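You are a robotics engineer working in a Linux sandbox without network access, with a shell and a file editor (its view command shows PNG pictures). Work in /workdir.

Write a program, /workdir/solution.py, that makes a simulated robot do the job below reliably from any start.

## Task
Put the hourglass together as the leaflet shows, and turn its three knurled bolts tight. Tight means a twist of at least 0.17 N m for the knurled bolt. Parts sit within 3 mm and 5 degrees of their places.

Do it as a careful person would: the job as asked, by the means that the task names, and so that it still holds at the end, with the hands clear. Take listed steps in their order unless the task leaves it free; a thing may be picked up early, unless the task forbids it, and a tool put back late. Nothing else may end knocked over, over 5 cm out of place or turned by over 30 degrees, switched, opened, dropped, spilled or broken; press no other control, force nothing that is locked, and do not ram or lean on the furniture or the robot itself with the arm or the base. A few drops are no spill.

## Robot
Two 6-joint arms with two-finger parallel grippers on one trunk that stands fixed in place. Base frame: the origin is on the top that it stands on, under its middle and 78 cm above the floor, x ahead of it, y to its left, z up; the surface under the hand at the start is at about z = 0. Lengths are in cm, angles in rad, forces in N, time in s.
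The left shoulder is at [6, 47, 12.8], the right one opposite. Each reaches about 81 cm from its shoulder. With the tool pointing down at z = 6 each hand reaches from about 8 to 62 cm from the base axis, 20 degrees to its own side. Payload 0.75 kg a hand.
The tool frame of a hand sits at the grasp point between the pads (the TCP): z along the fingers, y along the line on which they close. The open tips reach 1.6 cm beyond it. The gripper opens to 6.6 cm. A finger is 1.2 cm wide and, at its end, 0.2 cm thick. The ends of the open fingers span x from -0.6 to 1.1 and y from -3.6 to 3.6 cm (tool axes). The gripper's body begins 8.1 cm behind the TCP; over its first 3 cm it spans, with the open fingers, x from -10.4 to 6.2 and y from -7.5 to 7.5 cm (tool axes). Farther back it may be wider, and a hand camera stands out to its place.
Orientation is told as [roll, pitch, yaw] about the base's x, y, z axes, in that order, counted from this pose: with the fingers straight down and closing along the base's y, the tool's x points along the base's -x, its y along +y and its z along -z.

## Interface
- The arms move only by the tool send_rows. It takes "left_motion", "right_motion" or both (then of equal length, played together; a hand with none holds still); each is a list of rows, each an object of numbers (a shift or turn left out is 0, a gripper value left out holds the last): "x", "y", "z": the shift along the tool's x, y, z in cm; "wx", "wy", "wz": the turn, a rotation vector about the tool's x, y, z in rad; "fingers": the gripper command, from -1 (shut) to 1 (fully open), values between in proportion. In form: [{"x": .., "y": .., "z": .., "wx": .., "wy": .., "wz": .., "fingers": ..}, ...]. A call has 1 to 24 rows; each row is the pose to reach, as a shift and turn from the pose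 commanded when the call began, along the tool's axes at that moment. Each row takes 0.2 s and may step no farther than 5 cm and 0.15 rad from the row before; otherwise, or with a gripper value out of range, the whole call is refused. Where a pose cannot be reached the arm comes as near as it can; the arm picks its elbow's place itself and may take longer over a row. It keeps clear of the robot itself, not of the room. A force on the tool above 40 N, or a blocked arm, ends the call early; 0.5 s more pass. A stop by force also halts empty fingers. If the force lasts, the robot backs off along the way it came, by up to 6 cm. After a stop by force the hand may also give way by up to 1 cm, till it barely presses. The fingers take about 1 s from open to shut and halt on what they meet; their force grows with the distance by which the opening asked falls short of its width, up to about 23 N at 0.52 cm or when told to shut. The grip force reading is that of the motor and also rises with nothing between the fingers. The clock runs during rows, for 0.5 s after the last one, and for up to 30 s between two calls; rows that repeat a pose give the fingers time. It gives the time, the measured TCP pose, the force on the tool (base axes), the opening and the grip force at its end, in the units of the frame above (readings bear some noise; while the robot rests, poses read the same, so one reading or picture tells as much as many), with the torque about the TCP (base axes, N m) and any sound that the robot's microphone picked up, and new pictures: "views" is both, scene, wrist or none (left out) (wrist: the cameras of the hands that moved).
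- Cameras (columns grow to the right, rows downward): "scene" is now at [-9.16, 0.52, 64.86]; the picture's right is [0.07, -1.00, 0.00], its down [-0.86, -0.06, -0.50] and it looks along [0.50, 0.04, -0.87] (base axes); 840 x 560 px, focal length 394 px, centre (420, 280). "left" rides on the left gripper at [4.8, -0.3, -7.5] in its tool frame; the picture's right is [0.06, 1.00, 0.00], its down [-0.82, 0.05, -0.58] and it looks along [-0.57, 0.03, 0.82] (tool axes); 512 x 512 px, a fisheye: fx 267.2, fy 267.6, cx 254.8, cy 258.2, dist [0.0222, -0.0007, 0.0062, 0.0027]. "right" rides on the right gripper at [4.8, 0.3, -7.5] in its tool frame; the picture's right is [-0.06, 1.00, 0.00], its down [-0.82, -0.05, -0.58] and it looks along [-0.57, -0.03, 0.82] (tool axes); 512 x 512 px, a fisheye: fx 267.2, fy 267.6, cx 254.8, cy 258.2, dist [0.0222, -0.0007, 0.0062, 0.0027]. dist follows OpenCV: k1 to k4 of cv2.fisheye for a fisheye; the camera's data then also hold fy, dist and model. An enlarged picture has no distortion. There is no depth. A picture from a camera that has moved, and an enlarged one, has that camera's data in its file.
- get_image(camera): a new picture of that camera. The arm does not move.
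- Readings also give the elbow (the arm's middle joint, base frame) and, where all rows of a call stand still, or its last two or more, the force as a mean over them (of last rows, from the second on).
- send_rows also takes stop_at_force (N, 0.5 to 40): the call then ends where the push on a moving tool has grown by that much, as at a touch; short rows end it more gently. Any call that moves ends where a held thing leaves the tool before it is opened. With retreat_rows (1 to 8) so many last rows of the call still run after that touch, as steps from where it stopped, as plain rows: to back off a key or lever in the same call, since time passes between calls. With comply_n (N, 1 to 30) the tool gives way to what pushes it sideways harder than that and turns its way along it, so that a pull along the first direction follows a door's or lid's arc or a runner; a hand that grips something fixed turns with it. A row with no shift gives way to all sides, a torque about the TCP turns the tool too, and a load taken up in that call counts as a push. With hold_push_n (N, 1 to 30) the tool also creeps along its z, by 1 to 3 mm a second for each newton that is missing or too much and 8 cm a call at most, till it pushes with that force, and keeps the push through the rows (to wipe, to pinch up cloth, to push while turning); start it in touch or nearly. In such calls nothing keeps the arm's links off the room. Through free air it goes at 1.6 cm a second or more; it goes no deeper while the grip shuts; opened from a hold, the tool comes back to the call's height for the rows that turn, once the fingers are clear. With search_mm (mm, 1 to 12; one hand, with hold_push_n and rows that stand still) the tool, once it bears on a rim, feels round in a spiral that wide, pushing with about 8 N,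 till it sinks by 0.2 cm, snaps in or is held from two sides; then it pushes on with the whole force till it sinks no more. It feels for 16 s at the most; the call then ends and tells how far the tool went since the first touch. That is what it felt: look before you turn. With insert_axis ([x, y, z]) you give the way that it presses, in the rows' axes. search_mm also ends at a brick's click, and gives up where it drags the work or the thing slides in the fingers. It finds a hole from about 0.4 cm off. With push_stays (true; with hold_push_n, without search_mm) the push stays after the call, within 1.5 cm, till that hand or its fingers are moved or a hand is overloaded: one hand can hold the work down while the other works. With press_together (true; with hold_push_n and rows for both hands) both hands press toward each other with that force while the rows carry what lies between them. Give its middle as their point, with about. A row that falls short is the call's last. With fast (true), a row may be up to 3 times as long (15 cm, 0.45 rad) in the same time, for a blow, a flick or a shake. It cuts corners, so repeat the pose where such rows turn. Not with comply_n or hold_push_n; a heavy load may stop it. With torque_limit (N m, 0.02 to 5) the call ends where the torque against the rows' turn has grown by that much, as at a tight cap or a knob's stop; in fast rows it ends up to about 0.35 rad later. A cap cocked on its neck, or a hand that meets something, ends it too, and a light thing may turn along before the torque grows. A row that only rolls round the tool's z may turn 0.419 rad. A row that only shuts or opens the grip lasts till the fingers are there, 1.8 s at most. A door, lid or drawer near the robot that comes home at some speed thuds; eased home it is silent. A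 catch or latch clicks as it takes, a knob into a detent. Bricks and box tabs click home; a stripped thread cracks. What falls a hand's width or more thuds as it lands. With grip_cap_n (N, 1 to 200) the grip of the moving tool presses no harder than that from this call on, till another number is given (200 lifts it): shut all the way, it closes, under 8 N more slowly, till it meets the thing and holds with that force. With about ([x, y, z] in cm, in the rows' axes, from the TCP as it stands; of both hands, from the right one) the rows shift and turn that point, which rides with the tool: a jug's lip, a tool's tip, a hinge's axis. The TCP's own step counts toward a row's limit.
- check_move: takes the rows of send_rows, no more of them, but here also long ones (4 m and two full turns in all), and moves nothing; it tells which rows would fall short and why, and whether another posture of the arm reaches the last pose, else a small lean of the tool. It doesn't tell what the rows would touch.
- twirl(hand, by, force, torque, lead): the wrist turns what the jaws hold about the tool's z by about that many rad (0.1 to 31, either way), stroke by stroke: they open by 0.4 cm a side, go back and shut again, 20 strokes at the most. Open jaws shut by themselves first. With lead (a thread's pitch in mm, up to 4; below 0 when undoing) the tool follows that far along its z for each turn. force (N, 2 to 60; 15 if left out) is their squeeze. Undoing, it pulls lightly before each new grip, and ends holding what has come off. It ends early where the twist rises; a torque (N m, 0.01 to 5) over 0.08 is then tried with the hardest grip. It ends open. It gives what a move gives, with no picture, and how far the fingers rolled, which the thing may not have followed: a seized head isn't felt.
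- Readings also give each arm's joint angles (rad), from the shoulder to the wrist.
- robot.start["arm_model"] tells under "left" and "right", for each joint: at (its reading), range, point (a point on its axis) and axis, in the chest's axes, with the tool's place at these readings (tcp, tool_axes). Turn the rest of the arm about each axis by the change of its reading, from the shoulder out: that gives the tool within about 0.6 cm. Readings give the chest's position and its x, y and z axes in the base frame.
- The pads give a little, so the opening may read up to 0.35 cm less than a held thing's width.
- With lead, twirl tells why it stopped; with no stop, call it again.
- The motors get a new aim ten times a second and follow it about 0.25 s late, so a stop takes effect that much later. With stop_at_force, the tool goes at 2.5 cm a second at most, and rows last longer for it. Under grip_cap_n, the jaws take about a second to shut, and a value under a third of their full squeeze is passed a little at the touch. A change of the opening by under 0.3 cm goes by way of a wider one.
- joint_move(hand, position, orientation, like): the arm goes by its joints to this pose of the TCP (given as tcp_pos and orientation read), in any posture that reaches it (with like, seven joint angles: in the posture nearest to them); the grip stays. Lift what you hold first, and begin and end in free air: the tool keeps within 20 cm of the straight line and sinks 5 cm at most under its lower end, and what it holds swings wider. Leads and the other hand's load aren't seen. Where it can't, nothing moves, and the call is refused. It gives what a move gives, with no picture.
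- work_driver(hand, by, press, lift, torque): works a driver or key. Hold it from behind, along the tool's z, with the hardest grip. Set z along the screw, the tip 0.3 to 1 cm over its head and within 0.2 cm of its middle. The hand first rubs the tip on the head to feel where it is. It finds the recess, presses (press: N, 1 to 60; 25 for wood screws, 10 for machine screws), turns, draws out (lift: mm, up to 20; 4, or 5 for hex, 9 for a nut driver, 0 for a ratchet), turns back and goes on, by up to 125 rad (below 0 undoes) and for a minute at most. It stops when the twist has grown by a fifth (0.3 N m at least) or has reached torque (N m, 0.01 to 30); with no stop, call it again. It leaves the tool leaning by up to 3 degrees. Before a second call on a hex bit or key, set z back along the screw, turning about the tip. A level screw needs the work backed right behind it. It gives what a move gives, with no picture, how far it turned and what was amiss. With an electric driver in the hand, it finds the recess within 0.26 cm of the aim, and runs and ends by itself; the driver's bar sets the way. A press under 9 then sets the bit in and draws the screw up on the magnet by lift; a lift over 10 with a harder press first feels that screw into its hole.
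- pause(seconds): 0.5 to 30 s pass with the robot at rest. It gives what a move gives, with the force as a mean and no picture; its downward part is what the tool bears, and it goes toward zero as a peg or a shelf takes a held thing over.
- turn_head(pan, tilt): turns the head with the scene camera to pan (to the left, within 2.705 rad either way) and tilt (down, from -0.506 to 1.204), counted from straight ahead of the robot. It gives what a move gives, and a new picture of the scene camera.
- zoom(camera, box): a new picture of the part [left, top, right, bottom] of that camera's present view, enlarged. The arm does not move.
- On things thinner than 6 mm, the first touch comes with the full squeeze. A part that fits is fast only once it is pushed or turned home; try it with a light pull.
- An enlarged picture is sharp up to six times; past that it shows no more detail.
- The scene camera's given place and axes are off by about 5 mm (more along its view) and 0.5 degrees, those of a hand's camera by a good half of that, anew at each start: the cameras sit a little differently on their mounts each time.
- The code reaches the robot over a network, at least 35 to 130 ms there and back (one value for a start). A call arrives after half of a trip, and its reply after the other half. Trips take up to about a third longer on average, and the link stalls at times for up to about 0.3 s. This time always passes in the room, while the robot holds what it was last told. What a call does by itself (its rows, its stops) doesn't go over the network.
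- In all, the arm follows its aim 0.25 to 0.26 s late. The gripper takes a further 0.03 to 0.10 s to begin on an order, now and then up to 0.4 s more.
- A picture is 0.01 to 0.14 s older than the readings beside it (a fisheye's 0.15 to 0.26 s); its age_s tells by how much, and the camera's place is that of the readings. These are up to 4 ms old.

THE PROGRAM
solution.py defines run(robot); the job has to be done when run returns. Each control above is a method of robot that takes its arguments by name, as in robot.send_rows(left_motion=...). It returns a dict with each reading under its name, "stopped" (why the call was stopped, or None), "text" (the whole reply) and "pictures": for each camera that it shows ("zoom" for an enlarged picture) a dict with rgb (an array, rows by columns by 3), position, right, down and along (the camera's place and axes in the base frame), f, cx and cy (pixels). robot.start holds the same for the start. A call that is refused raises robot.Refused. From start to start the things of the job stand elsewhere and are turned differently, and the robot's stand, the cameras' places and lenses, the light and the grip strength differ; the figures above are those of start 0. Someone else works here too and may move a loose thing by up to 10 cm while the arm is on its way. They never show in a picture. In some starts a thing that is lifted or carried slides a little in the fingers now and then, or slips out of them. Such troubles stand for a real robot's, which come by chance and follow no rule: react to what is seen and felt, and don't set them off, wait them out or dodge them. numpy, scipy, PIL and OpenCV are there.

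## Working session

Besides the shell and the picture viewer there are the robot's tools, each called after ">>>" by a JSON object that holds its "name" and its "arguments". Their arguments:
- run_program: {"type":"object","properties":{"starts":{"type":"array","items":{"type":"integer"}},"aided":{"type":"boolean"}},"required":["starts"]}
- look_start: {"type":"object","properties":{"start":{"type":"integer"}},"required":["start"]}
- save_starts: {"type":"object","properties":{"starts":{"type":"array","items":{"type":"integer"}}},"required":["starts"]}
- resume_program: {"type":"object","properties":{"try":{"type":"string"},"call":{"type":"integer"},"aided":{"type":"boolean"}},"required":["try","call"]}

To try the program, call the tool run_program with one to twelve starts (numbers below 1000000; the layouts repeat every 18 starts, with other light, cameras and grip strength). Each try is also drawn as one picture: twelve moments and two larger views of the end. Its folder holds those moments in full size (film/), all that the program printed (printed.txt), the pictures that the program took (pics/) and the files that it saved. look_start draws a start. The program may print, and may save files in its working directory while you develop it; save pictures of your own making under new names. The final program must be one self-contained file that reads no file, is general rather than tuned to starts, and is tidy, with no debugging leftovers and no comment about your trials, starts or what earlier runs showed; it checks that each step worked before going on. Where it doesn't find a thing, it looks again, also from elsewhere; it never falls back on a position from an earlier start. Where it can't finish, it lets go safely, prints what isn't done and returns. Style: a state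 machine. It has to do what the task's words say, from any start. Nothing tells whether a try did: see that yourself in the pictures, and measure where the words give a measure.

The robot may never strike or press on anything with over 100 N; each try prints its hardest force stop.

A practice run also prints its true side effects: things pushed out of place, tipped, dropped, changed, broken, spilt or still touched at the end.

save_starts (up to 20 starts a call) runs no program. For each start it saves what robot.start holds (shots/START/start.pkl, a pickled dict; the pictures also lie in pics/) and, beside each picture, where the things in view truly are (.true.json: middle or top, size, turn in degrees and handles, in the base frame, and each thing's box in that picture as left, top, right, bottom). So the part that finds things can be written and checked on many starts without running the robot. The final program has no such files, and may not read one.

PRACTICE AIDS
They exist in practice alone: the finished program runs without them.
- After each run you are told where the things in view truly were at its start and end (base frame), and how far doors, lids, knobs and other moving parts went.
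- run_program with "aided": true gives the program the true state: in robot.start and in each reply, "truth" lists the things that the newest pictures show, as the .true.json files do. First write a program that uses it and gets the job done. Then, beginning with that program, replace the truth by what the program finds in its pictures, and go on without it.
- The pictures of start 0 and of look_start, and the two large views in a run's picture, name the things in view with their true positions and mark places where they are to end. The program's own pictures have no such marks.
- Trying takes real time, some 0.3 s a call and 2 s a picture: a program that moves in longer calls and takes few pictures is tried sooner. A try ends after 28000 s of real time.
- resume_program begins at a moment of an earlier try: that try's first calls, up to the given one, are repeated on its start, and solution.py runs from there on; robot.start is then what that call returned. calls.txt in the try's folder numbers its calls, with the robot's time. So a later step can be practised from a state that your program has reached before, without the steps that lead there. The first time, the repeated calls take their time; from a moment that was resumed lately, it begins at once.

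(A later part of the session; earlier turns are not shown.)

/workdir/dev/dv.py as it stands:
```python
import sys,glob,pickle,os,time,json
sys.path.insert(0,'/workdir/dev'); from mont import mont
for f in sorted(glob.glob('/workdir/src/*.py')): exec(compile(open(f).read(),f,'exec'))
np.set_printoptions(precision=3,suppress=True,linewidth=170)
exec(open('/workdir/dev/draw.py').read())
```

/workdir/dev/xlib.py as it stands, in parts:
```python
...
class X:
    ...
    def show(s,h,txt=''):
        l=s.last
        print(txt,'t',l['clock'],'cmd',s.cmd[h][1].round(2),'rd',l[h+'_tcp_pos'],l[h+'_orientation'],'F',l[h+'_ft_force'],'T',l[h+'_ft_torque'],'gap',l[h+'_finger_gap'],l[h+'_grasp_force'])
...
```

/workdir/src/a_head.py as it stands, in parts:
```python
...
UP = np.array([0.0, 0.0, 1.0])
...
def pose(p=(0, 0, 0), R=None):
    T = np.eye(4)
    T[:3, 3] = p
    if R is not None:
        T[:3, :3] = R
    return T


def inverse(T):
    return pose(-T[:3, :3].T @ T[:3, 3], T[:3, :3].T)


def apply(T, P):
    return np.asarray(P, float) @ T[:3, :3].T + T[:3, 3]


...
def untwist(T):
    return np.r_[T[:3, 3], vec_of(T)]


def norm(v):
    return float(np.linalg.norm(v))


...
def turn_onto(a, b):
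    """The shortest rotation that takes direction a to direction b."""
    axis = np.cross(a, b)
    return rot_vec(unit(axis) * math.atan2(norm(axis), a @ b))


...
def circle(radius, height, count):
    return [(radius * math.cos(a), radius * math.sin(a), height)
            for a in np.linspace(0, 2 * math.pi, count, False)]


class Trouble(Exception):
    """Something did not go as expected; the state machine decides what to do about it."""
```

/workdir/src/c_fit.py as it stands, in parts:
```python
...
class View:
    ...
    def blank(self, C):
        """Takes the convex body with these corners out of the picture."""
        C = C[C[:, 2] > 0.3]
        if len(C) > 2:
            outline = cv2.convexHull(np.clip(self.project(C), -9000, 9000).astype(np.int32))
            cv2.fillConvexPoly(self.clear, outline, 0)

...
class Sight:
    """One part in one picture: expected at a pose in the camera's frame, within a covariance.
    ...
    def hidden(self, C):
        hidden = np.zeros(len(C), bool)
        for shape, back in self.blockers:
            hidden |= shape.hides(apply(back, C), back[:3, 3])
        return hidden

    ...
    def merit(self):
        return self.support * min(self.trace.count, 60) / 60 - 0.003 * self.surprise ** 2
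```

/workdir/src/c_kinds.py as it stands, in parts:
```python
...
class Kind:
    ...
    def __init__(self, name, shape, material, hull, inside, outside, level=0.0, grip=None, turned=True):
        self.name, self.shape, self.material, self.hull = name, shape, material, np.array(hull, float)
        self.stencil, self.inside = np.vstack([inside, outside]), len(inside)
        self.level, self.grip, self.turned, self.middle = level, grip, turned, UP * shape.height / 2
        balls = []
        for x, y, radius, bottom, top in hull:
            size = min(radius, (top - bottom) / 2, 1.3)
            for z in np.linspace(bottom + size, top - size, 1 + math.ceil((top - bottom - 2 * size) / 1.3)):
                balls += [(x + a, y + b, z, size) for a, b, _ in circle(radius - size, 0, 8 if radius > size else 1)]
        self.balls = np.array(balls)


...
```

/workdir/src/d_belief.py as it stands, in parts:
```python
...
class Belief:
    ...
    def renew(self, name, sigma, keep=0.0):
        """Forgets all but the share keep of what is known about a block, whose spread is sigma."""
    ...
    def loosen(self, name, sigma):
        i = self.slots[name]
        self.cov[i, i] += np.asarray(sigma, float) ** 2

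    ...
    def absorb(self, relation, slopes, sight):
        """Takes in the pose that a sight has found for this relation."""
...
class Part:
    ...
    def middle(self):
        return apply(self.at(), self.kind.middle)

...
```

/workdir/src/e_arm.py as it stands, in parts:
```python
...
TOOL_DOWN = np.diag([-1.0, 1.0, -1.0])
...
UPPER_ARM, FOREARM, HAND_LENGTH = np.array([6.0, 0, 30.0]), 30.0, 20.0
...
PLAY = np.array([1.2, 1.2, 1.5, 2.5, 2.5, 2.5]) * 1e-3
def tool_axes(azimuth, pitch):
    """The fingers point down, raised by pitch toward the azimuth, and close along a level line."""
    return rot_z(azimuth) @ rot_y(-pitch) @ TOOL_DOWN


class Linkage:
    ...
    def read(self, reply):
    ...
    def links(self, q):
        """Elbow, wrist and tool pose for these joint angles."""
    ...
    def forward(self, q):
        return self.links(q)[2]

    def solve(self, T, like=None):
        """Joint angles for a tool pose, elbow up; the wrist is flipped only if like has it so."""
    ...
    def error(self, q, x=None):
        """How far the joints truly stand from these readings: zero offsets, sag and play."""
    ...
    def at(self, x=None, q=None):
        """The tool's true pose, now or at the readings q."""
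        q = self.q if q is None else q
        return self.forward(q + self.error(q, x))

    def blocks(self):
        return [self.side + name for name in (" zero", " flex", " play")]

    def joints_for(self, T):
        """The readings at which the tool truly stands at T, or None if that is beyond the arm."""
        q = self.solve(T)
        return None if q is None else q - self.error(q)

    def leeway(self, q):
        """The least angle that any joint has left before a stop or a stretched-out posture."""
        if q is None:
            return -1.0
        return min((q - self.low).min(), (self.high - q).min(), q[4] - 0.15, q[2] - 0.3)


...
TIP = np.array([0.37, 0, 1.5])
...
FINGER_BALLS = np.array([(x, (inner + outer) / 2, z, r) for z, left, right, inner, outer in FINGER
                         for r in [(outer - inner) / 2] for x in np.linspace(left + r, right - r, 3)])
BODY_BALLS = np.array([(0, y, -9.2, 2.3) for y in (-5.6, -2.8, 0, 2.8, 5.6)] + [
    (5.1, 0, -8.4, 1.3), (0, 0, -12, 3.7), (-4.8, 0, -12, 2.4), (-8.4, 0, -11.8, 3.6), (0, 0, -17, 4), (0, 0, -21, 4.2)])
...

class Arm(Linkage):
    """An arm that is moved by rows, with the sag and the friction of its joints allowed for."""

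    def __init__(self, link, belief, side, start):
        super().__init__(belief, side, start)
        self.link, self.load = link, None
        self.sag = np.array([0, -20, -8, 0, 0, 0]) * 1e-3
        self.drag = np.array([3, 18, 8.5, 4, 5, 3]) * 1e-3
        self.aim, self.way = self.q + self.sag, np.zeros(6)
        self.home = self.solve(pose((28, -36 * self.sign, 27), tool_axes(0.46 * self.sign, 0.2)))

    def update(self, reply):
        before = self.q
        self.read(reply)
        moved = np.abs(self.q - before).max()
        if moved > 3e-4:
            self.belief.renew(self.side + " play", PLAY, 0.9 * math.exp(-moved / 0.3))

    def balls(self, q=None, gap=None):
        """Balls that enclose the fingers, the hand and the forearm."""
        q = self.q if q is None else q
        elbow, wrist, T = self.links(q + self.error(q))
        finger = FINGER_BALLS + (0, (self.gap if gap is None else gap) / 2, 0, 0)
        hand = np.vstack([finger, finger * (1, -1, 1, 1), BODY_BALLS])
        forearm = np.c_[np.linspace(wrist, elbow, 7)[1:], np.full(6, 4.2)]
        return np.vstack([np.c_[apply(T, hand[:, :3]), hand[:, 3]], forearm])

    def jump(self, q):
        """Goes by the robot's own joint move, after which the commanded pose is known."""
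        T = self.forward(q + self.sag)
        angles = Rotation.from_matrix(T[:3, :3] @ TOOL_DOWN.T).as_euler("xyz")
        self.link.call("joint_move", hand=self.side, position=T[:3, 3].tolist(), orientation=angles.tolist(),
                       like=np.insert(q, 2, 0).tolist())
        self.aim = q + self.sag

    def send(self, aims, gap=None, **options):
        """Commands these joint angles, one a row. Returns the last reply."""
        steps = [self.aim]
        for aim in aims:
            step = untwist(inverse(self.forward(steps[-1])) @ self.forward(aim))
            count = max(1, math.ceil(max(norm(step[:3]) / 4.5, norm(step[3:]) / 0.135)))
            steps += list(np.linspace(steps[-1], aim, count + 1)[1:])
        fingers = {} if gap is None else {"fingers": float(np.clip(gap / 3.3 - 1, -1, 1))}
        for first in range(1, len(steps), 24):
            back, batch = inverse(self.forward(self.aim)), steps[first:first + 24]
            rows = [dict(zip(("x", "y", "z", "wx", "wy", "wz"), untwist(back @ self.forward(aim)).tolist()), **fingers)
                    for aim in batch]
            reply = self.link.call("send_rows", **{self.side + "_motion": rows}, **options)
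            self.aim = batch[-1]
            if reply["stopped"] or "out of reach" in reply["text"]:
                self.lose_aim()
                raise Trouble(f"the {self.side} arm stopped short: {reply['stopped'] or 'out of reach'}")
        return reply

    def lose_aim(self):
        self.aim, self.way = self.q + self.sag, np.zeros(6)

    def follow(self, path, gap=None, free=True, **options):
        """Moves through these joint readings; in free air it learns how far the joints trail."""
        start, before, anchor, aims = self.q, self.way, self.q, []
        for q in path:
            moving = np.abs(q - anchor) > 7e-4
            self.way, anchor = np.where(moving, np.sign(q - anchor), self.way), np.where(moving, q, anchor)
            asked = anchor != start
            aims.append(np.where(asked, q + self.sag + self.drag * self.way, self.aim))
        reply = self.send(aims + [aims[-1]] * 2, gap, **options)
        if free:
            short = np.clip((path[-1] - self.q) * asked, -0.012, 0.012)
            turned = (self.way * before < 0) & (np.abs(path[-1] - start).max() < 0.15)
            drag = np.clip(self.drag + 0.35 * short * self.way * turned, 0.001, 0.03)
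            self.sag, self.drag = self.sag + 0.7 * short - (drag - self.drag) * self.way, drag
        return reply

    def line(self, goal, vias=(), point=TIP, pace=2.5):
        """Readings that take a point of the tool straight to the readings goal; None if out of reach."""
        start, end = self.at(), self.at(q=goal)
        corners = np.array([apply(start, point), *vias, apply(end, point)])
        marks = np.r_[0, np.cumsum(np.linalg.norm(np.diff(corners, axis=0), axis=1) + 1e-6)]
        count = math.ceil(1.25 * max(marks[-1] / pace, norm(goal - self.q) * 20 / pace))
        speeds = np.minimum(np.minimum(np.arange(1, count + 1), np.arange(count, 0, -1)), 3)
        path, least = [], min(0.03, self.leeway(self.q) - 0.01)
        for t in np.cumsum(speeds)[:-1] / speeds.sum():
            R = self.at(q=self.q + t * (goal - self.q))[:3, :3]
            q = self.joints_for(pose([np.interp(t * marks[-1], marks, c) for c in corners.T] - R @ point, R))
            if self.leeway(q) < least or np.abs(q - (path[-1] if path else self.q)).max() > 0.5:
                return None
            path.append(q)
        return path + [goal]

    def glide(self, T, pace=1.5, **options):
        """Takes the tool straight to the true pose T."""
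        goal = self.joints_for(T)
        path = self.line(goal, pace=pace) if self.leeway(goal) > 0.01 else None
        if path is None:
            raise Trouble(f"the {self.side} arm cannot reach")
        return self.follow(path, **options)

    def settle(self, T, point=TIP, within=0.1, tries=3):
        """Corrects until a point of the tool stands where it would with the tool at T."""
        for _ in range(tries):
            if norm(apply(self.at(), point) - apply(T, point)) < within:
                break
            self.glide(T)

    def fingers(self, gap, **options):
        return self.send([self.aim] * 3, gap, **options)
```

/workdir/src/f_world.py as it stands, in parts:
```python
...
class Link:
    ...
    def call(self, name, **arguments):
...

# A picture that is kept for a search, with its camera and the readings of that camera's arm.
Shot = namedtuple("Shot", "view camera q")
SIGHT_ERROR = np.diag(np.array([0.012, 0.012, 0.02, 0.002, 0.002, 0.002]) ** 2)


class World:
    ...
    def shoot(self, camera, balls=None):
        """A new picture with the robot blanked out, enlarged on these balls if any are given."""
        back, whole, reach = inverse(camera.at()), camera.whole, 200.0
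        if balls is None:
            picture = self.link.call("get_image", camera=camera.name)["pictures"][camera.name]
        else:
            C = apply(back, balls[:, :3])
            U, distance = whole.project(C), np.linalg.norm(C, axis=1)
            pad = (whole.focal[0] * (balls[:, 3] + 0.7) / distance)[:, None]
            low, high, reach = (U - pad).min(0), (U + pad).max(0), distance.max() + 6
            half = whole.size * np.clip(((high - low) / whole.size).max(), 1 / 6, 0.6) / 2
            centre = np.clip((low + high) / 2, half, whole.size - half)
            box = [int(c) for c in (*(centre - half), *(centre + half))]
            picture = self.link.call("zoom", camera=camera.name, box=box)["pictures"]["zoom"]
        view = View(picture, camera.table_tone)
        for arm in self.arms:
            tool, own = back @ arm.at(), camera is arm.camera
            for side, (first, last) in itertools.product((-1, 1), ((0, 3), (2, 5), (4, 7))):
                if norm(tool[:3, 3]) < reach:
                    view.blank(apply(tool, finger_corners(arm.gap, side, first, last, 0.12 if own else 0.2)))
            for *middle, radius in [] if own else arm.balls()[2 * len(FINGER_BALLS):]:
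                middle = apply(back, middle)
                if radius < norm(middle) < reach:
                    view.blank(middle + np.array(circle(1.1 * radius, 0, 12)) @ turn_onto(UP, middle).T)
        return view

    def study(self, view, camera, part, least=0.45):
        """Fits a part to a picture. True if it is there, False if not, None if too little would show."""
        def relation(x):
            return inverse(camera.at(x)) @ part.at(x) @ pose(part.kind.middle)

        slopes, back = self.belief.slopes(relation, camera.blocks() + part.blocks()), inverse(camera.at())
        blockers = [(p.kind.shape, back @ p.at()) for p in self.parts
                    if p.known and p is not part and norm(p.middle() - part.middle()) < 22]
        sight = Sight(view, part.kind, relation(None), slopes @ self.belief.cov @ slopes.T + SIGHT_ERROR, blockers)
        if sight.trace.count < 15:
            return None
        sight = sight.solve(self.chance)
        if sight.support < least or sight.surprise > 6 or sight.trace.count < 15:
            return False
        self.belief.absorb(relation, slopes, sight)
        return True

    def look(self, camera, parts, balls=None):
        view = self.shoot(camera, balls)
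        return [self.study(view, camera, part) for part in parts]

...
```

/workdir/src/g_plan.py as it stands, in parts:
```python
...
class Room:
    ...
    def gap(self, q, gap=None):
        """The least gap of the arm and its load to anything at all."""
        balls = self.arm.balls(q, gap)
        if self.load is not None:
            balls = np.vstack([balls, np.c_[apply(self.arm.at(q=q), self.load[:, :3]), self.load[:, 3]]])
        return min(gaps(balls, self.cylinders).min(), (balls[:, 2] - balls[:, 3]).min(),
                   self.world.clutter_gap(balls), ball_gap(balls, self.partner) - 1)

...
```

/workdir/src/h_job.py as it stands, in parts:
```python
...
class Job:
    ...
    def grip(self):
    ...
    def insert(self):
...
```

View /workdir/start0/pics/000_scene.png

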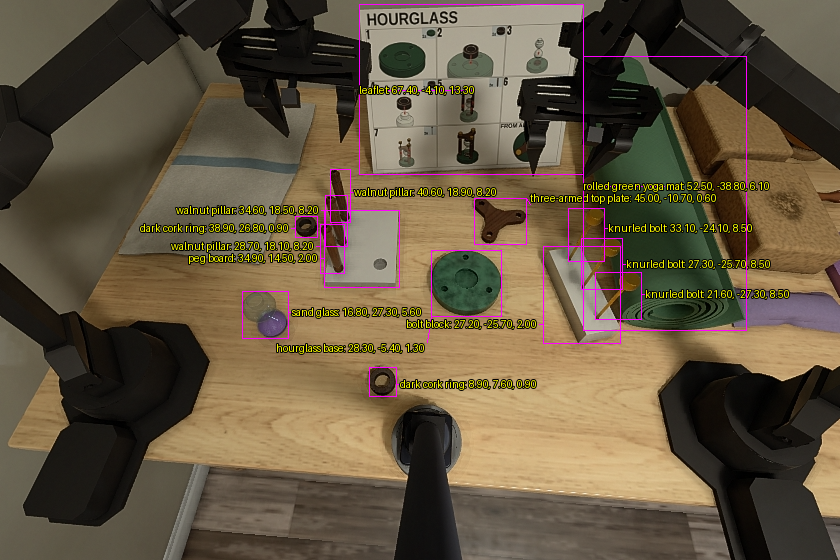

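```bash
cd /workdir; cp -r src /tmp/src_v1; python3 - <<'E'
import re
p='src/e_arm.py'; s=open(p).read()
i=s.index('class Arm(Linkage):')
s=s[:i]+'''class Arm(Linkage):
    """An arm that is moved by rows, with the sag and the friction of its joints allowed for."""

    def __init__(self, link, belief, side, start):
        super().__init__(belief, side, start)
        self.link, self.load, self.camera = link, None, None
        self.aim, self.trim, self.adrift = self.q, np.zeros(6), True
        self.home = self.solve(pose((28, -36 * self.sign, 27), tool_axes(0.46 * self.sign, 0.2)))

    def update(self, reply):
        before = self.q
        self.read(reply)
        moved = np.abs(self.q - before).max()
        if moved > 3e-4:
            self.belief.renew(self.side + " play", PLAY, 0.9 * math.exp(-moved / 0.3))

    def balls(self, q=None, gap=None):
        """Balls that enclose the fingers, the hand and the forearm."""
        q = self.q if q is None else q
        elbow, wrist, T = self.links(q + self.error(q))
        finger = FINGER_BALLS + (0, (self.gap if gap is None else gap) / 2, 0, 0)
        hand = np.vstack([finger, finger * (1, -1, 1, 1), BODY_BALLS])
        forearm = np.c_[np.linspace(wrist, elbow, 7)[1:], np.full(6, 4.2)]
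        return np.vstack([np.c_[apply(T, hand[:, :3]), hand[:, 3]], forearm])

    def holds(self):
        return self.load is not None and abs(self.gap - self.load.kind.grip.width) < 0.7

    def lag(self, q):
        """The middle and the half width of the band in which a command leaves each joint at q."""
        reach = norm((self.links(q)[1] - self.shoulder)[:2]) / FOREARM
        return (np.array([0, 4.4 - 18.4 * reach, -7.4, 1.5, -1.8, 0]) * 1e-3 + self.trim,
                np.array([2.4, 5.2 + 9.5 * reach, 5.9, 1.4, 2.9, 1.9]) * 1e-3)

    def jump(self, q):
        """Goes by the robot's own joint move, after which the commanded pose is known."""
        self.trim = np.zeros(6)
        aim = q + self.lag(q)[0]
        T = self.forward(aim)
        angles = Rotation.from_matrix(T[:3, :3] @ TOOL_DOWN.T).as_euler("xyz")
        reply = self.link.call("joint_move", hand=self.side, position=T[:3, 3].tolist(),
                               orientation=angles.tolist(), like=np.insert(q, 2, 0).tolist())
        self.aim, self.adrift = aim, False
        self.check(reply)

    def check(self, reply):
        if reply["stopped"] or "out of reach" in reply["text"]:
            self.aim, self.adrift = self.q + self.lag(self.q)[0], True
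            raise Trouble(f"the {self.side} arm stopped short: {reply['stopped'] or 'out of reach'}")
        if self.load is not None and not self.holds():
            raise Trouble(f"the {self.load.kind.name} has left the fingers")

    def send(self, aims, gap=None):
        """Commands these joint angles, one a row, and the fingers' gap."""
        steps = [self.aim]
        for aim in aims:
            step = untwist(inverse(self.forward(steps[-1])) @ self.forward(aim))
            count = max(1, math.ceil(max(norm(step[:3]) / 4.5, norm(step[3:]) / 0.135)))
            steps += list(np.linspace(steps[-1], aim, count + 1)[1:])
        fingers = {} if gap is None else {"fingers": float(np.clip(gap / 3.3 - 1, -1, 1))}
        for first in range(1, len(steps), 24):
            back, batch = inverse(self.forward(self.aim)), steps[first:first + 24]
            rows = [dict(zip(("x", "y", "z", "wx", "wy", "wz"), untwist(back @ self.forward(aim)).tolist()), **fingers)
                    for aim in batch]
            reply = self.link.call("send_rows", **{self.side + "_motion": rows})
            self.aim = batch[-1]
            self.check(reply)

    def follow(self, path, gap=None, free=True):
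        """Moves through these joint readings. In free air, what is missing at the end trims the next move.

        The shoulder's command ends well within its band of friction, so that the arm does not creep.
        """
        anchor, way, aims = self.q, np.zeros(6), []
        for q in path:
            moving = np.abs(q - anchor) > 7e-4
            way, anchor = np.where(moving, np.sign(q - anchor), way), np.where(moving, q, anchor)
            sag, drag = self.lag(q)
            aims.append(np.where(way != 0, q + sag + drag * way, self.aim))
        self.send(aims + [aims[-1]] * 2 + [aims[-1] - drag * way * (0, 0.6, 0, 0, 0, 0)], gap)
        if free:
            self.trim = self.trim + 0.55 * np.abs(way) * np.clip(path[-1] - self.q, -0.015, 0.015)

    def line(self, goal, vias=(), point=TIP, pace=2.5):
        """Readings that take a point of the tool straight to the readings goal; None if out of reach."""
        start, end = self.at(), self.at(q=goal)
        corners = np.array([apply(start, point), *vias, apply(end, point)])
        marks = np.r_[0, np.cumsum(np.linalg.norm(np.diff(corners, axis=0), axis=1) + 1e-6)]
        count = math.ceil(1.25 * max(marks[-1] / pace, norm(goal - self.q) * 20 / pace))
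        speeds = np.minimum(np.minimum(np.arange(1, count + 1), np.arange(count, 0, -1)), 3)
        path, least = [], min(0.02, self.leeway(self.q) - 0.01, self.leeway(goal))
        for t in np.cumsum(speeds)[:-1] / speeds.sum():
            R = self.at(q=self.q + t * (goal - self.q))[:3, :3]
            q = self.joints_for(pose([np.interp(t * marks[-1], marks, c) for c in corners.T] - R @ point, R))
            if self.leeway(q) < least or np.abs(q - (path[-1] if path else self.q)).max() > 0.5:
                return None
            path.append(q)
        return path + [goal]

    def glide(self, T, point=TIP, pace=1.2, free=True):
        """Takes the tool to the true pose T, and this point of it in a straight line."""
        goal = self.joints_for(T)
        path = self.line(goal, point=point, pace=pace) if self.leeway(goal) > 0.01 else None
        if path is None:
            raise Trouble(f"the {self.side} arm cannot reach")
        self.follow(path, free=free)

    def settle(self, T, point=TIP, within=0.1, pace=1.2):
        """Glides to T and corrects until a point of the tool stands there; its height may be off by more."""
        for _ in range(4):
            if norm((apply(self.at(), point) - apply(T, point)) * (1, 1, 0.5)) < within:
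                break
            self.glide(T, point, pace)

    def fingers(self, gap):
        self.send([self.aim] * 3, gap)

    def twirl(self, **arguments):
        before = self.q
        reply = self.link.call("twirl", hand=self.side, **arguments)
        self.aim, self.adrift = self.aim + self.q - before, True
        return reply
'''
s=s.replace('''        q = self.solve(T)
        return None if q is None else q - self.error(q)
''','''        q = self.solve(T)
        return None if q is None else q - self.error(q - self.error(q))
''')
open(p,'w').write(s)

p='src/f_world.py'; s=open(p).read()
i=s.index('    def study(self'); j=s.index('    def look(self')
s=s[:i]+'''    def sight(self, shot, part):
        """A part in a picture, fitted from where it is believed to be; None if too little of it would show."""
        def relation(x):
            return inverse(shot.camera.at(x, shot.q)) @ part.at(x) @ pose(part.kind.middle)

        slopes = self.belief.slopes(relation, shot.camera.blocks() + part.blocks())
        back = inverse(shot.camera.at(q=shot.q))
        blockers = [(p.kind.screen, back @ p.at()) for p in self.parts
                    if p.known and p is not part and norm(p.middle() - part.middle()) < 22]
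        sight = Sight(shot.view, part.kind, relation(None), slopes @ self.belief.cov @ slopes.T + SIGHT_ERROR, blockers)
        return None if sight.trace.count < 20 else (sight.solve(self.chance), relation, slopes)

    def study(self, shot, part, least=0.45):
        """Takes in what a picture shows of a part. True if it is there, False if not, None if it is hidden.

        A part that fits poorly may have been jolted, so it is looked for once more in a wider range.
        """
        found = self.sight(shot, part)
        if found is None:
            return None
        if found[0].merit() < 0.7:
            firm = self.belief.cov.copy()
            self.belief.loosen(part.name, JOLT)
            wider = self.sight(shot, part)
            if wider[0].merit() > max(found[0].merit() + 0.15, 0.55):
                found = wider
            else:
                self.belief.cov = firm
        sight, relation, slopes = found
        if sight.support < least or sight.surprise > 6 or sight.trace.count < 15:
            return False
        self.belief.absorb(relation, slopes, sight)
        return True

'''+s[j:]
s=s.replace('''        view = self.shoot(camera, balls)
        return [self.study(view, camera, part) for part in parts]''','''        shot = self.shoot(camera, balls)
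        return [self.study(shot, part) for part in parts]''')
s=s.replace('''                    view.blank(middle + np.array(circle(1.1 * radius, 0, 12)) @ turn_onto(UP, middle).T)
        return view''','''                    view.blank(middle + np.array(circle(1.1 * radius, 0, 12)) @ turn_onto(UP, middle).T)
        return Shot(view, camera, None if camera is self.scene else camera.arm.q)''')
s=s.replace('''# A picture that is kept for a search, with its camera and the readings of that camera's arm.''','''# A picture with its camera and the readings of that camera's arm.''')
s=s.replace('''0.002, 0.002, 0.002]) ** 2)
''','''0.002, 0.002, 0.002]) ** 2)
JOLT = (0.25, 0.25, 0.25, 0.05, 0.05, 0.03)
''')
open(p,'w').write(s)

p='src/c_kinds.py'; s=open(p).read()
s=s.replace('''        balls = []
''','''        self.screen = shape.wall if isinstance(shape, Vessel) else shape
        balls = []
''')
open(p,'w').write(s)
E
cat /tmp/t.py
```

```text
# offline test of the survey and planner with the start pictures only
exec(open('/workdir/dev/dv.py').read())
import types
for k in (0,8,16):
    S=pickle.load(open(f'/workdir/shots/{k}/start.pkl','rb')); th=json.load(open(f'/workdir/shots/{k}/pics/000_scene.true.json'))['things']
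    class R:
        start=S
        class Refused(Exception): pass
        def get_image(s,camera): return S
    w=World(R()); w.scene=SceneCamera(w.belief,S['pictures']['scene']); v=w.shoot(w.scene); shots=[Shot(v,w.scene,None)]
    for kind,parts in itertools.groupby(w.parts,lambda p:p.kind):
        t=time.time(); f=w.find(kind,shots,stances(kind))
        for p in parts:
            ok=w.place_found(p,f); print(k,p.name,ok and p.middle().round(1),ok and min(round(norm(p.middle()-t_['centre']),1) for t_ in th if kind.name.split()[-1] in t_['name']),'%.2f %.2fs'%(f[0][0] if f else 0,time.time()-t))
    w.map_clutter(v)
    for arm in w.arms: arm.q=arm.home
    for st in STEPS:
        t=time.time(); goal=w.base.at()@pose(st.place+(UP*2.4 if st.on else 0))
        try:
            p,a,g=plan_grasp(w,[p for p in w.parts if p.kind is st.kind and p.known],goal,(0,st.depth+HOVER)); q=a.joints_for(shifted(p.at()@g,UP*4)); t1=time.time(); path=Room(w,a).route(q)
            print(st.name,p.name,a.side,q.round(2),path and len(path),'%.2f %.2f'%(t1-t,time.time()-t1))
        except Trouble as e: print(st.name,e)
    for arm in w.arms:
        c=w.base.middle(); print([(round(arm.leeway(q),2),q is not None and round(Room(w,arm).gap(q),1),q is not None and arm.at(q=q)[2,3].round()) for turn, elevation, distance, roll in ((0, 0.95, 41, 0), (0.7, 0.8, 42, 0), (0, 1.15, 33, 0.9),(0, 1.15, 33, -0.9), (-0.7, 0.8, 42, 0), (0, 0.65, 46, 0)) for q in [facing(arm,c,bearing(arm,c)+turn,elevation,distance,roll)]])
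```

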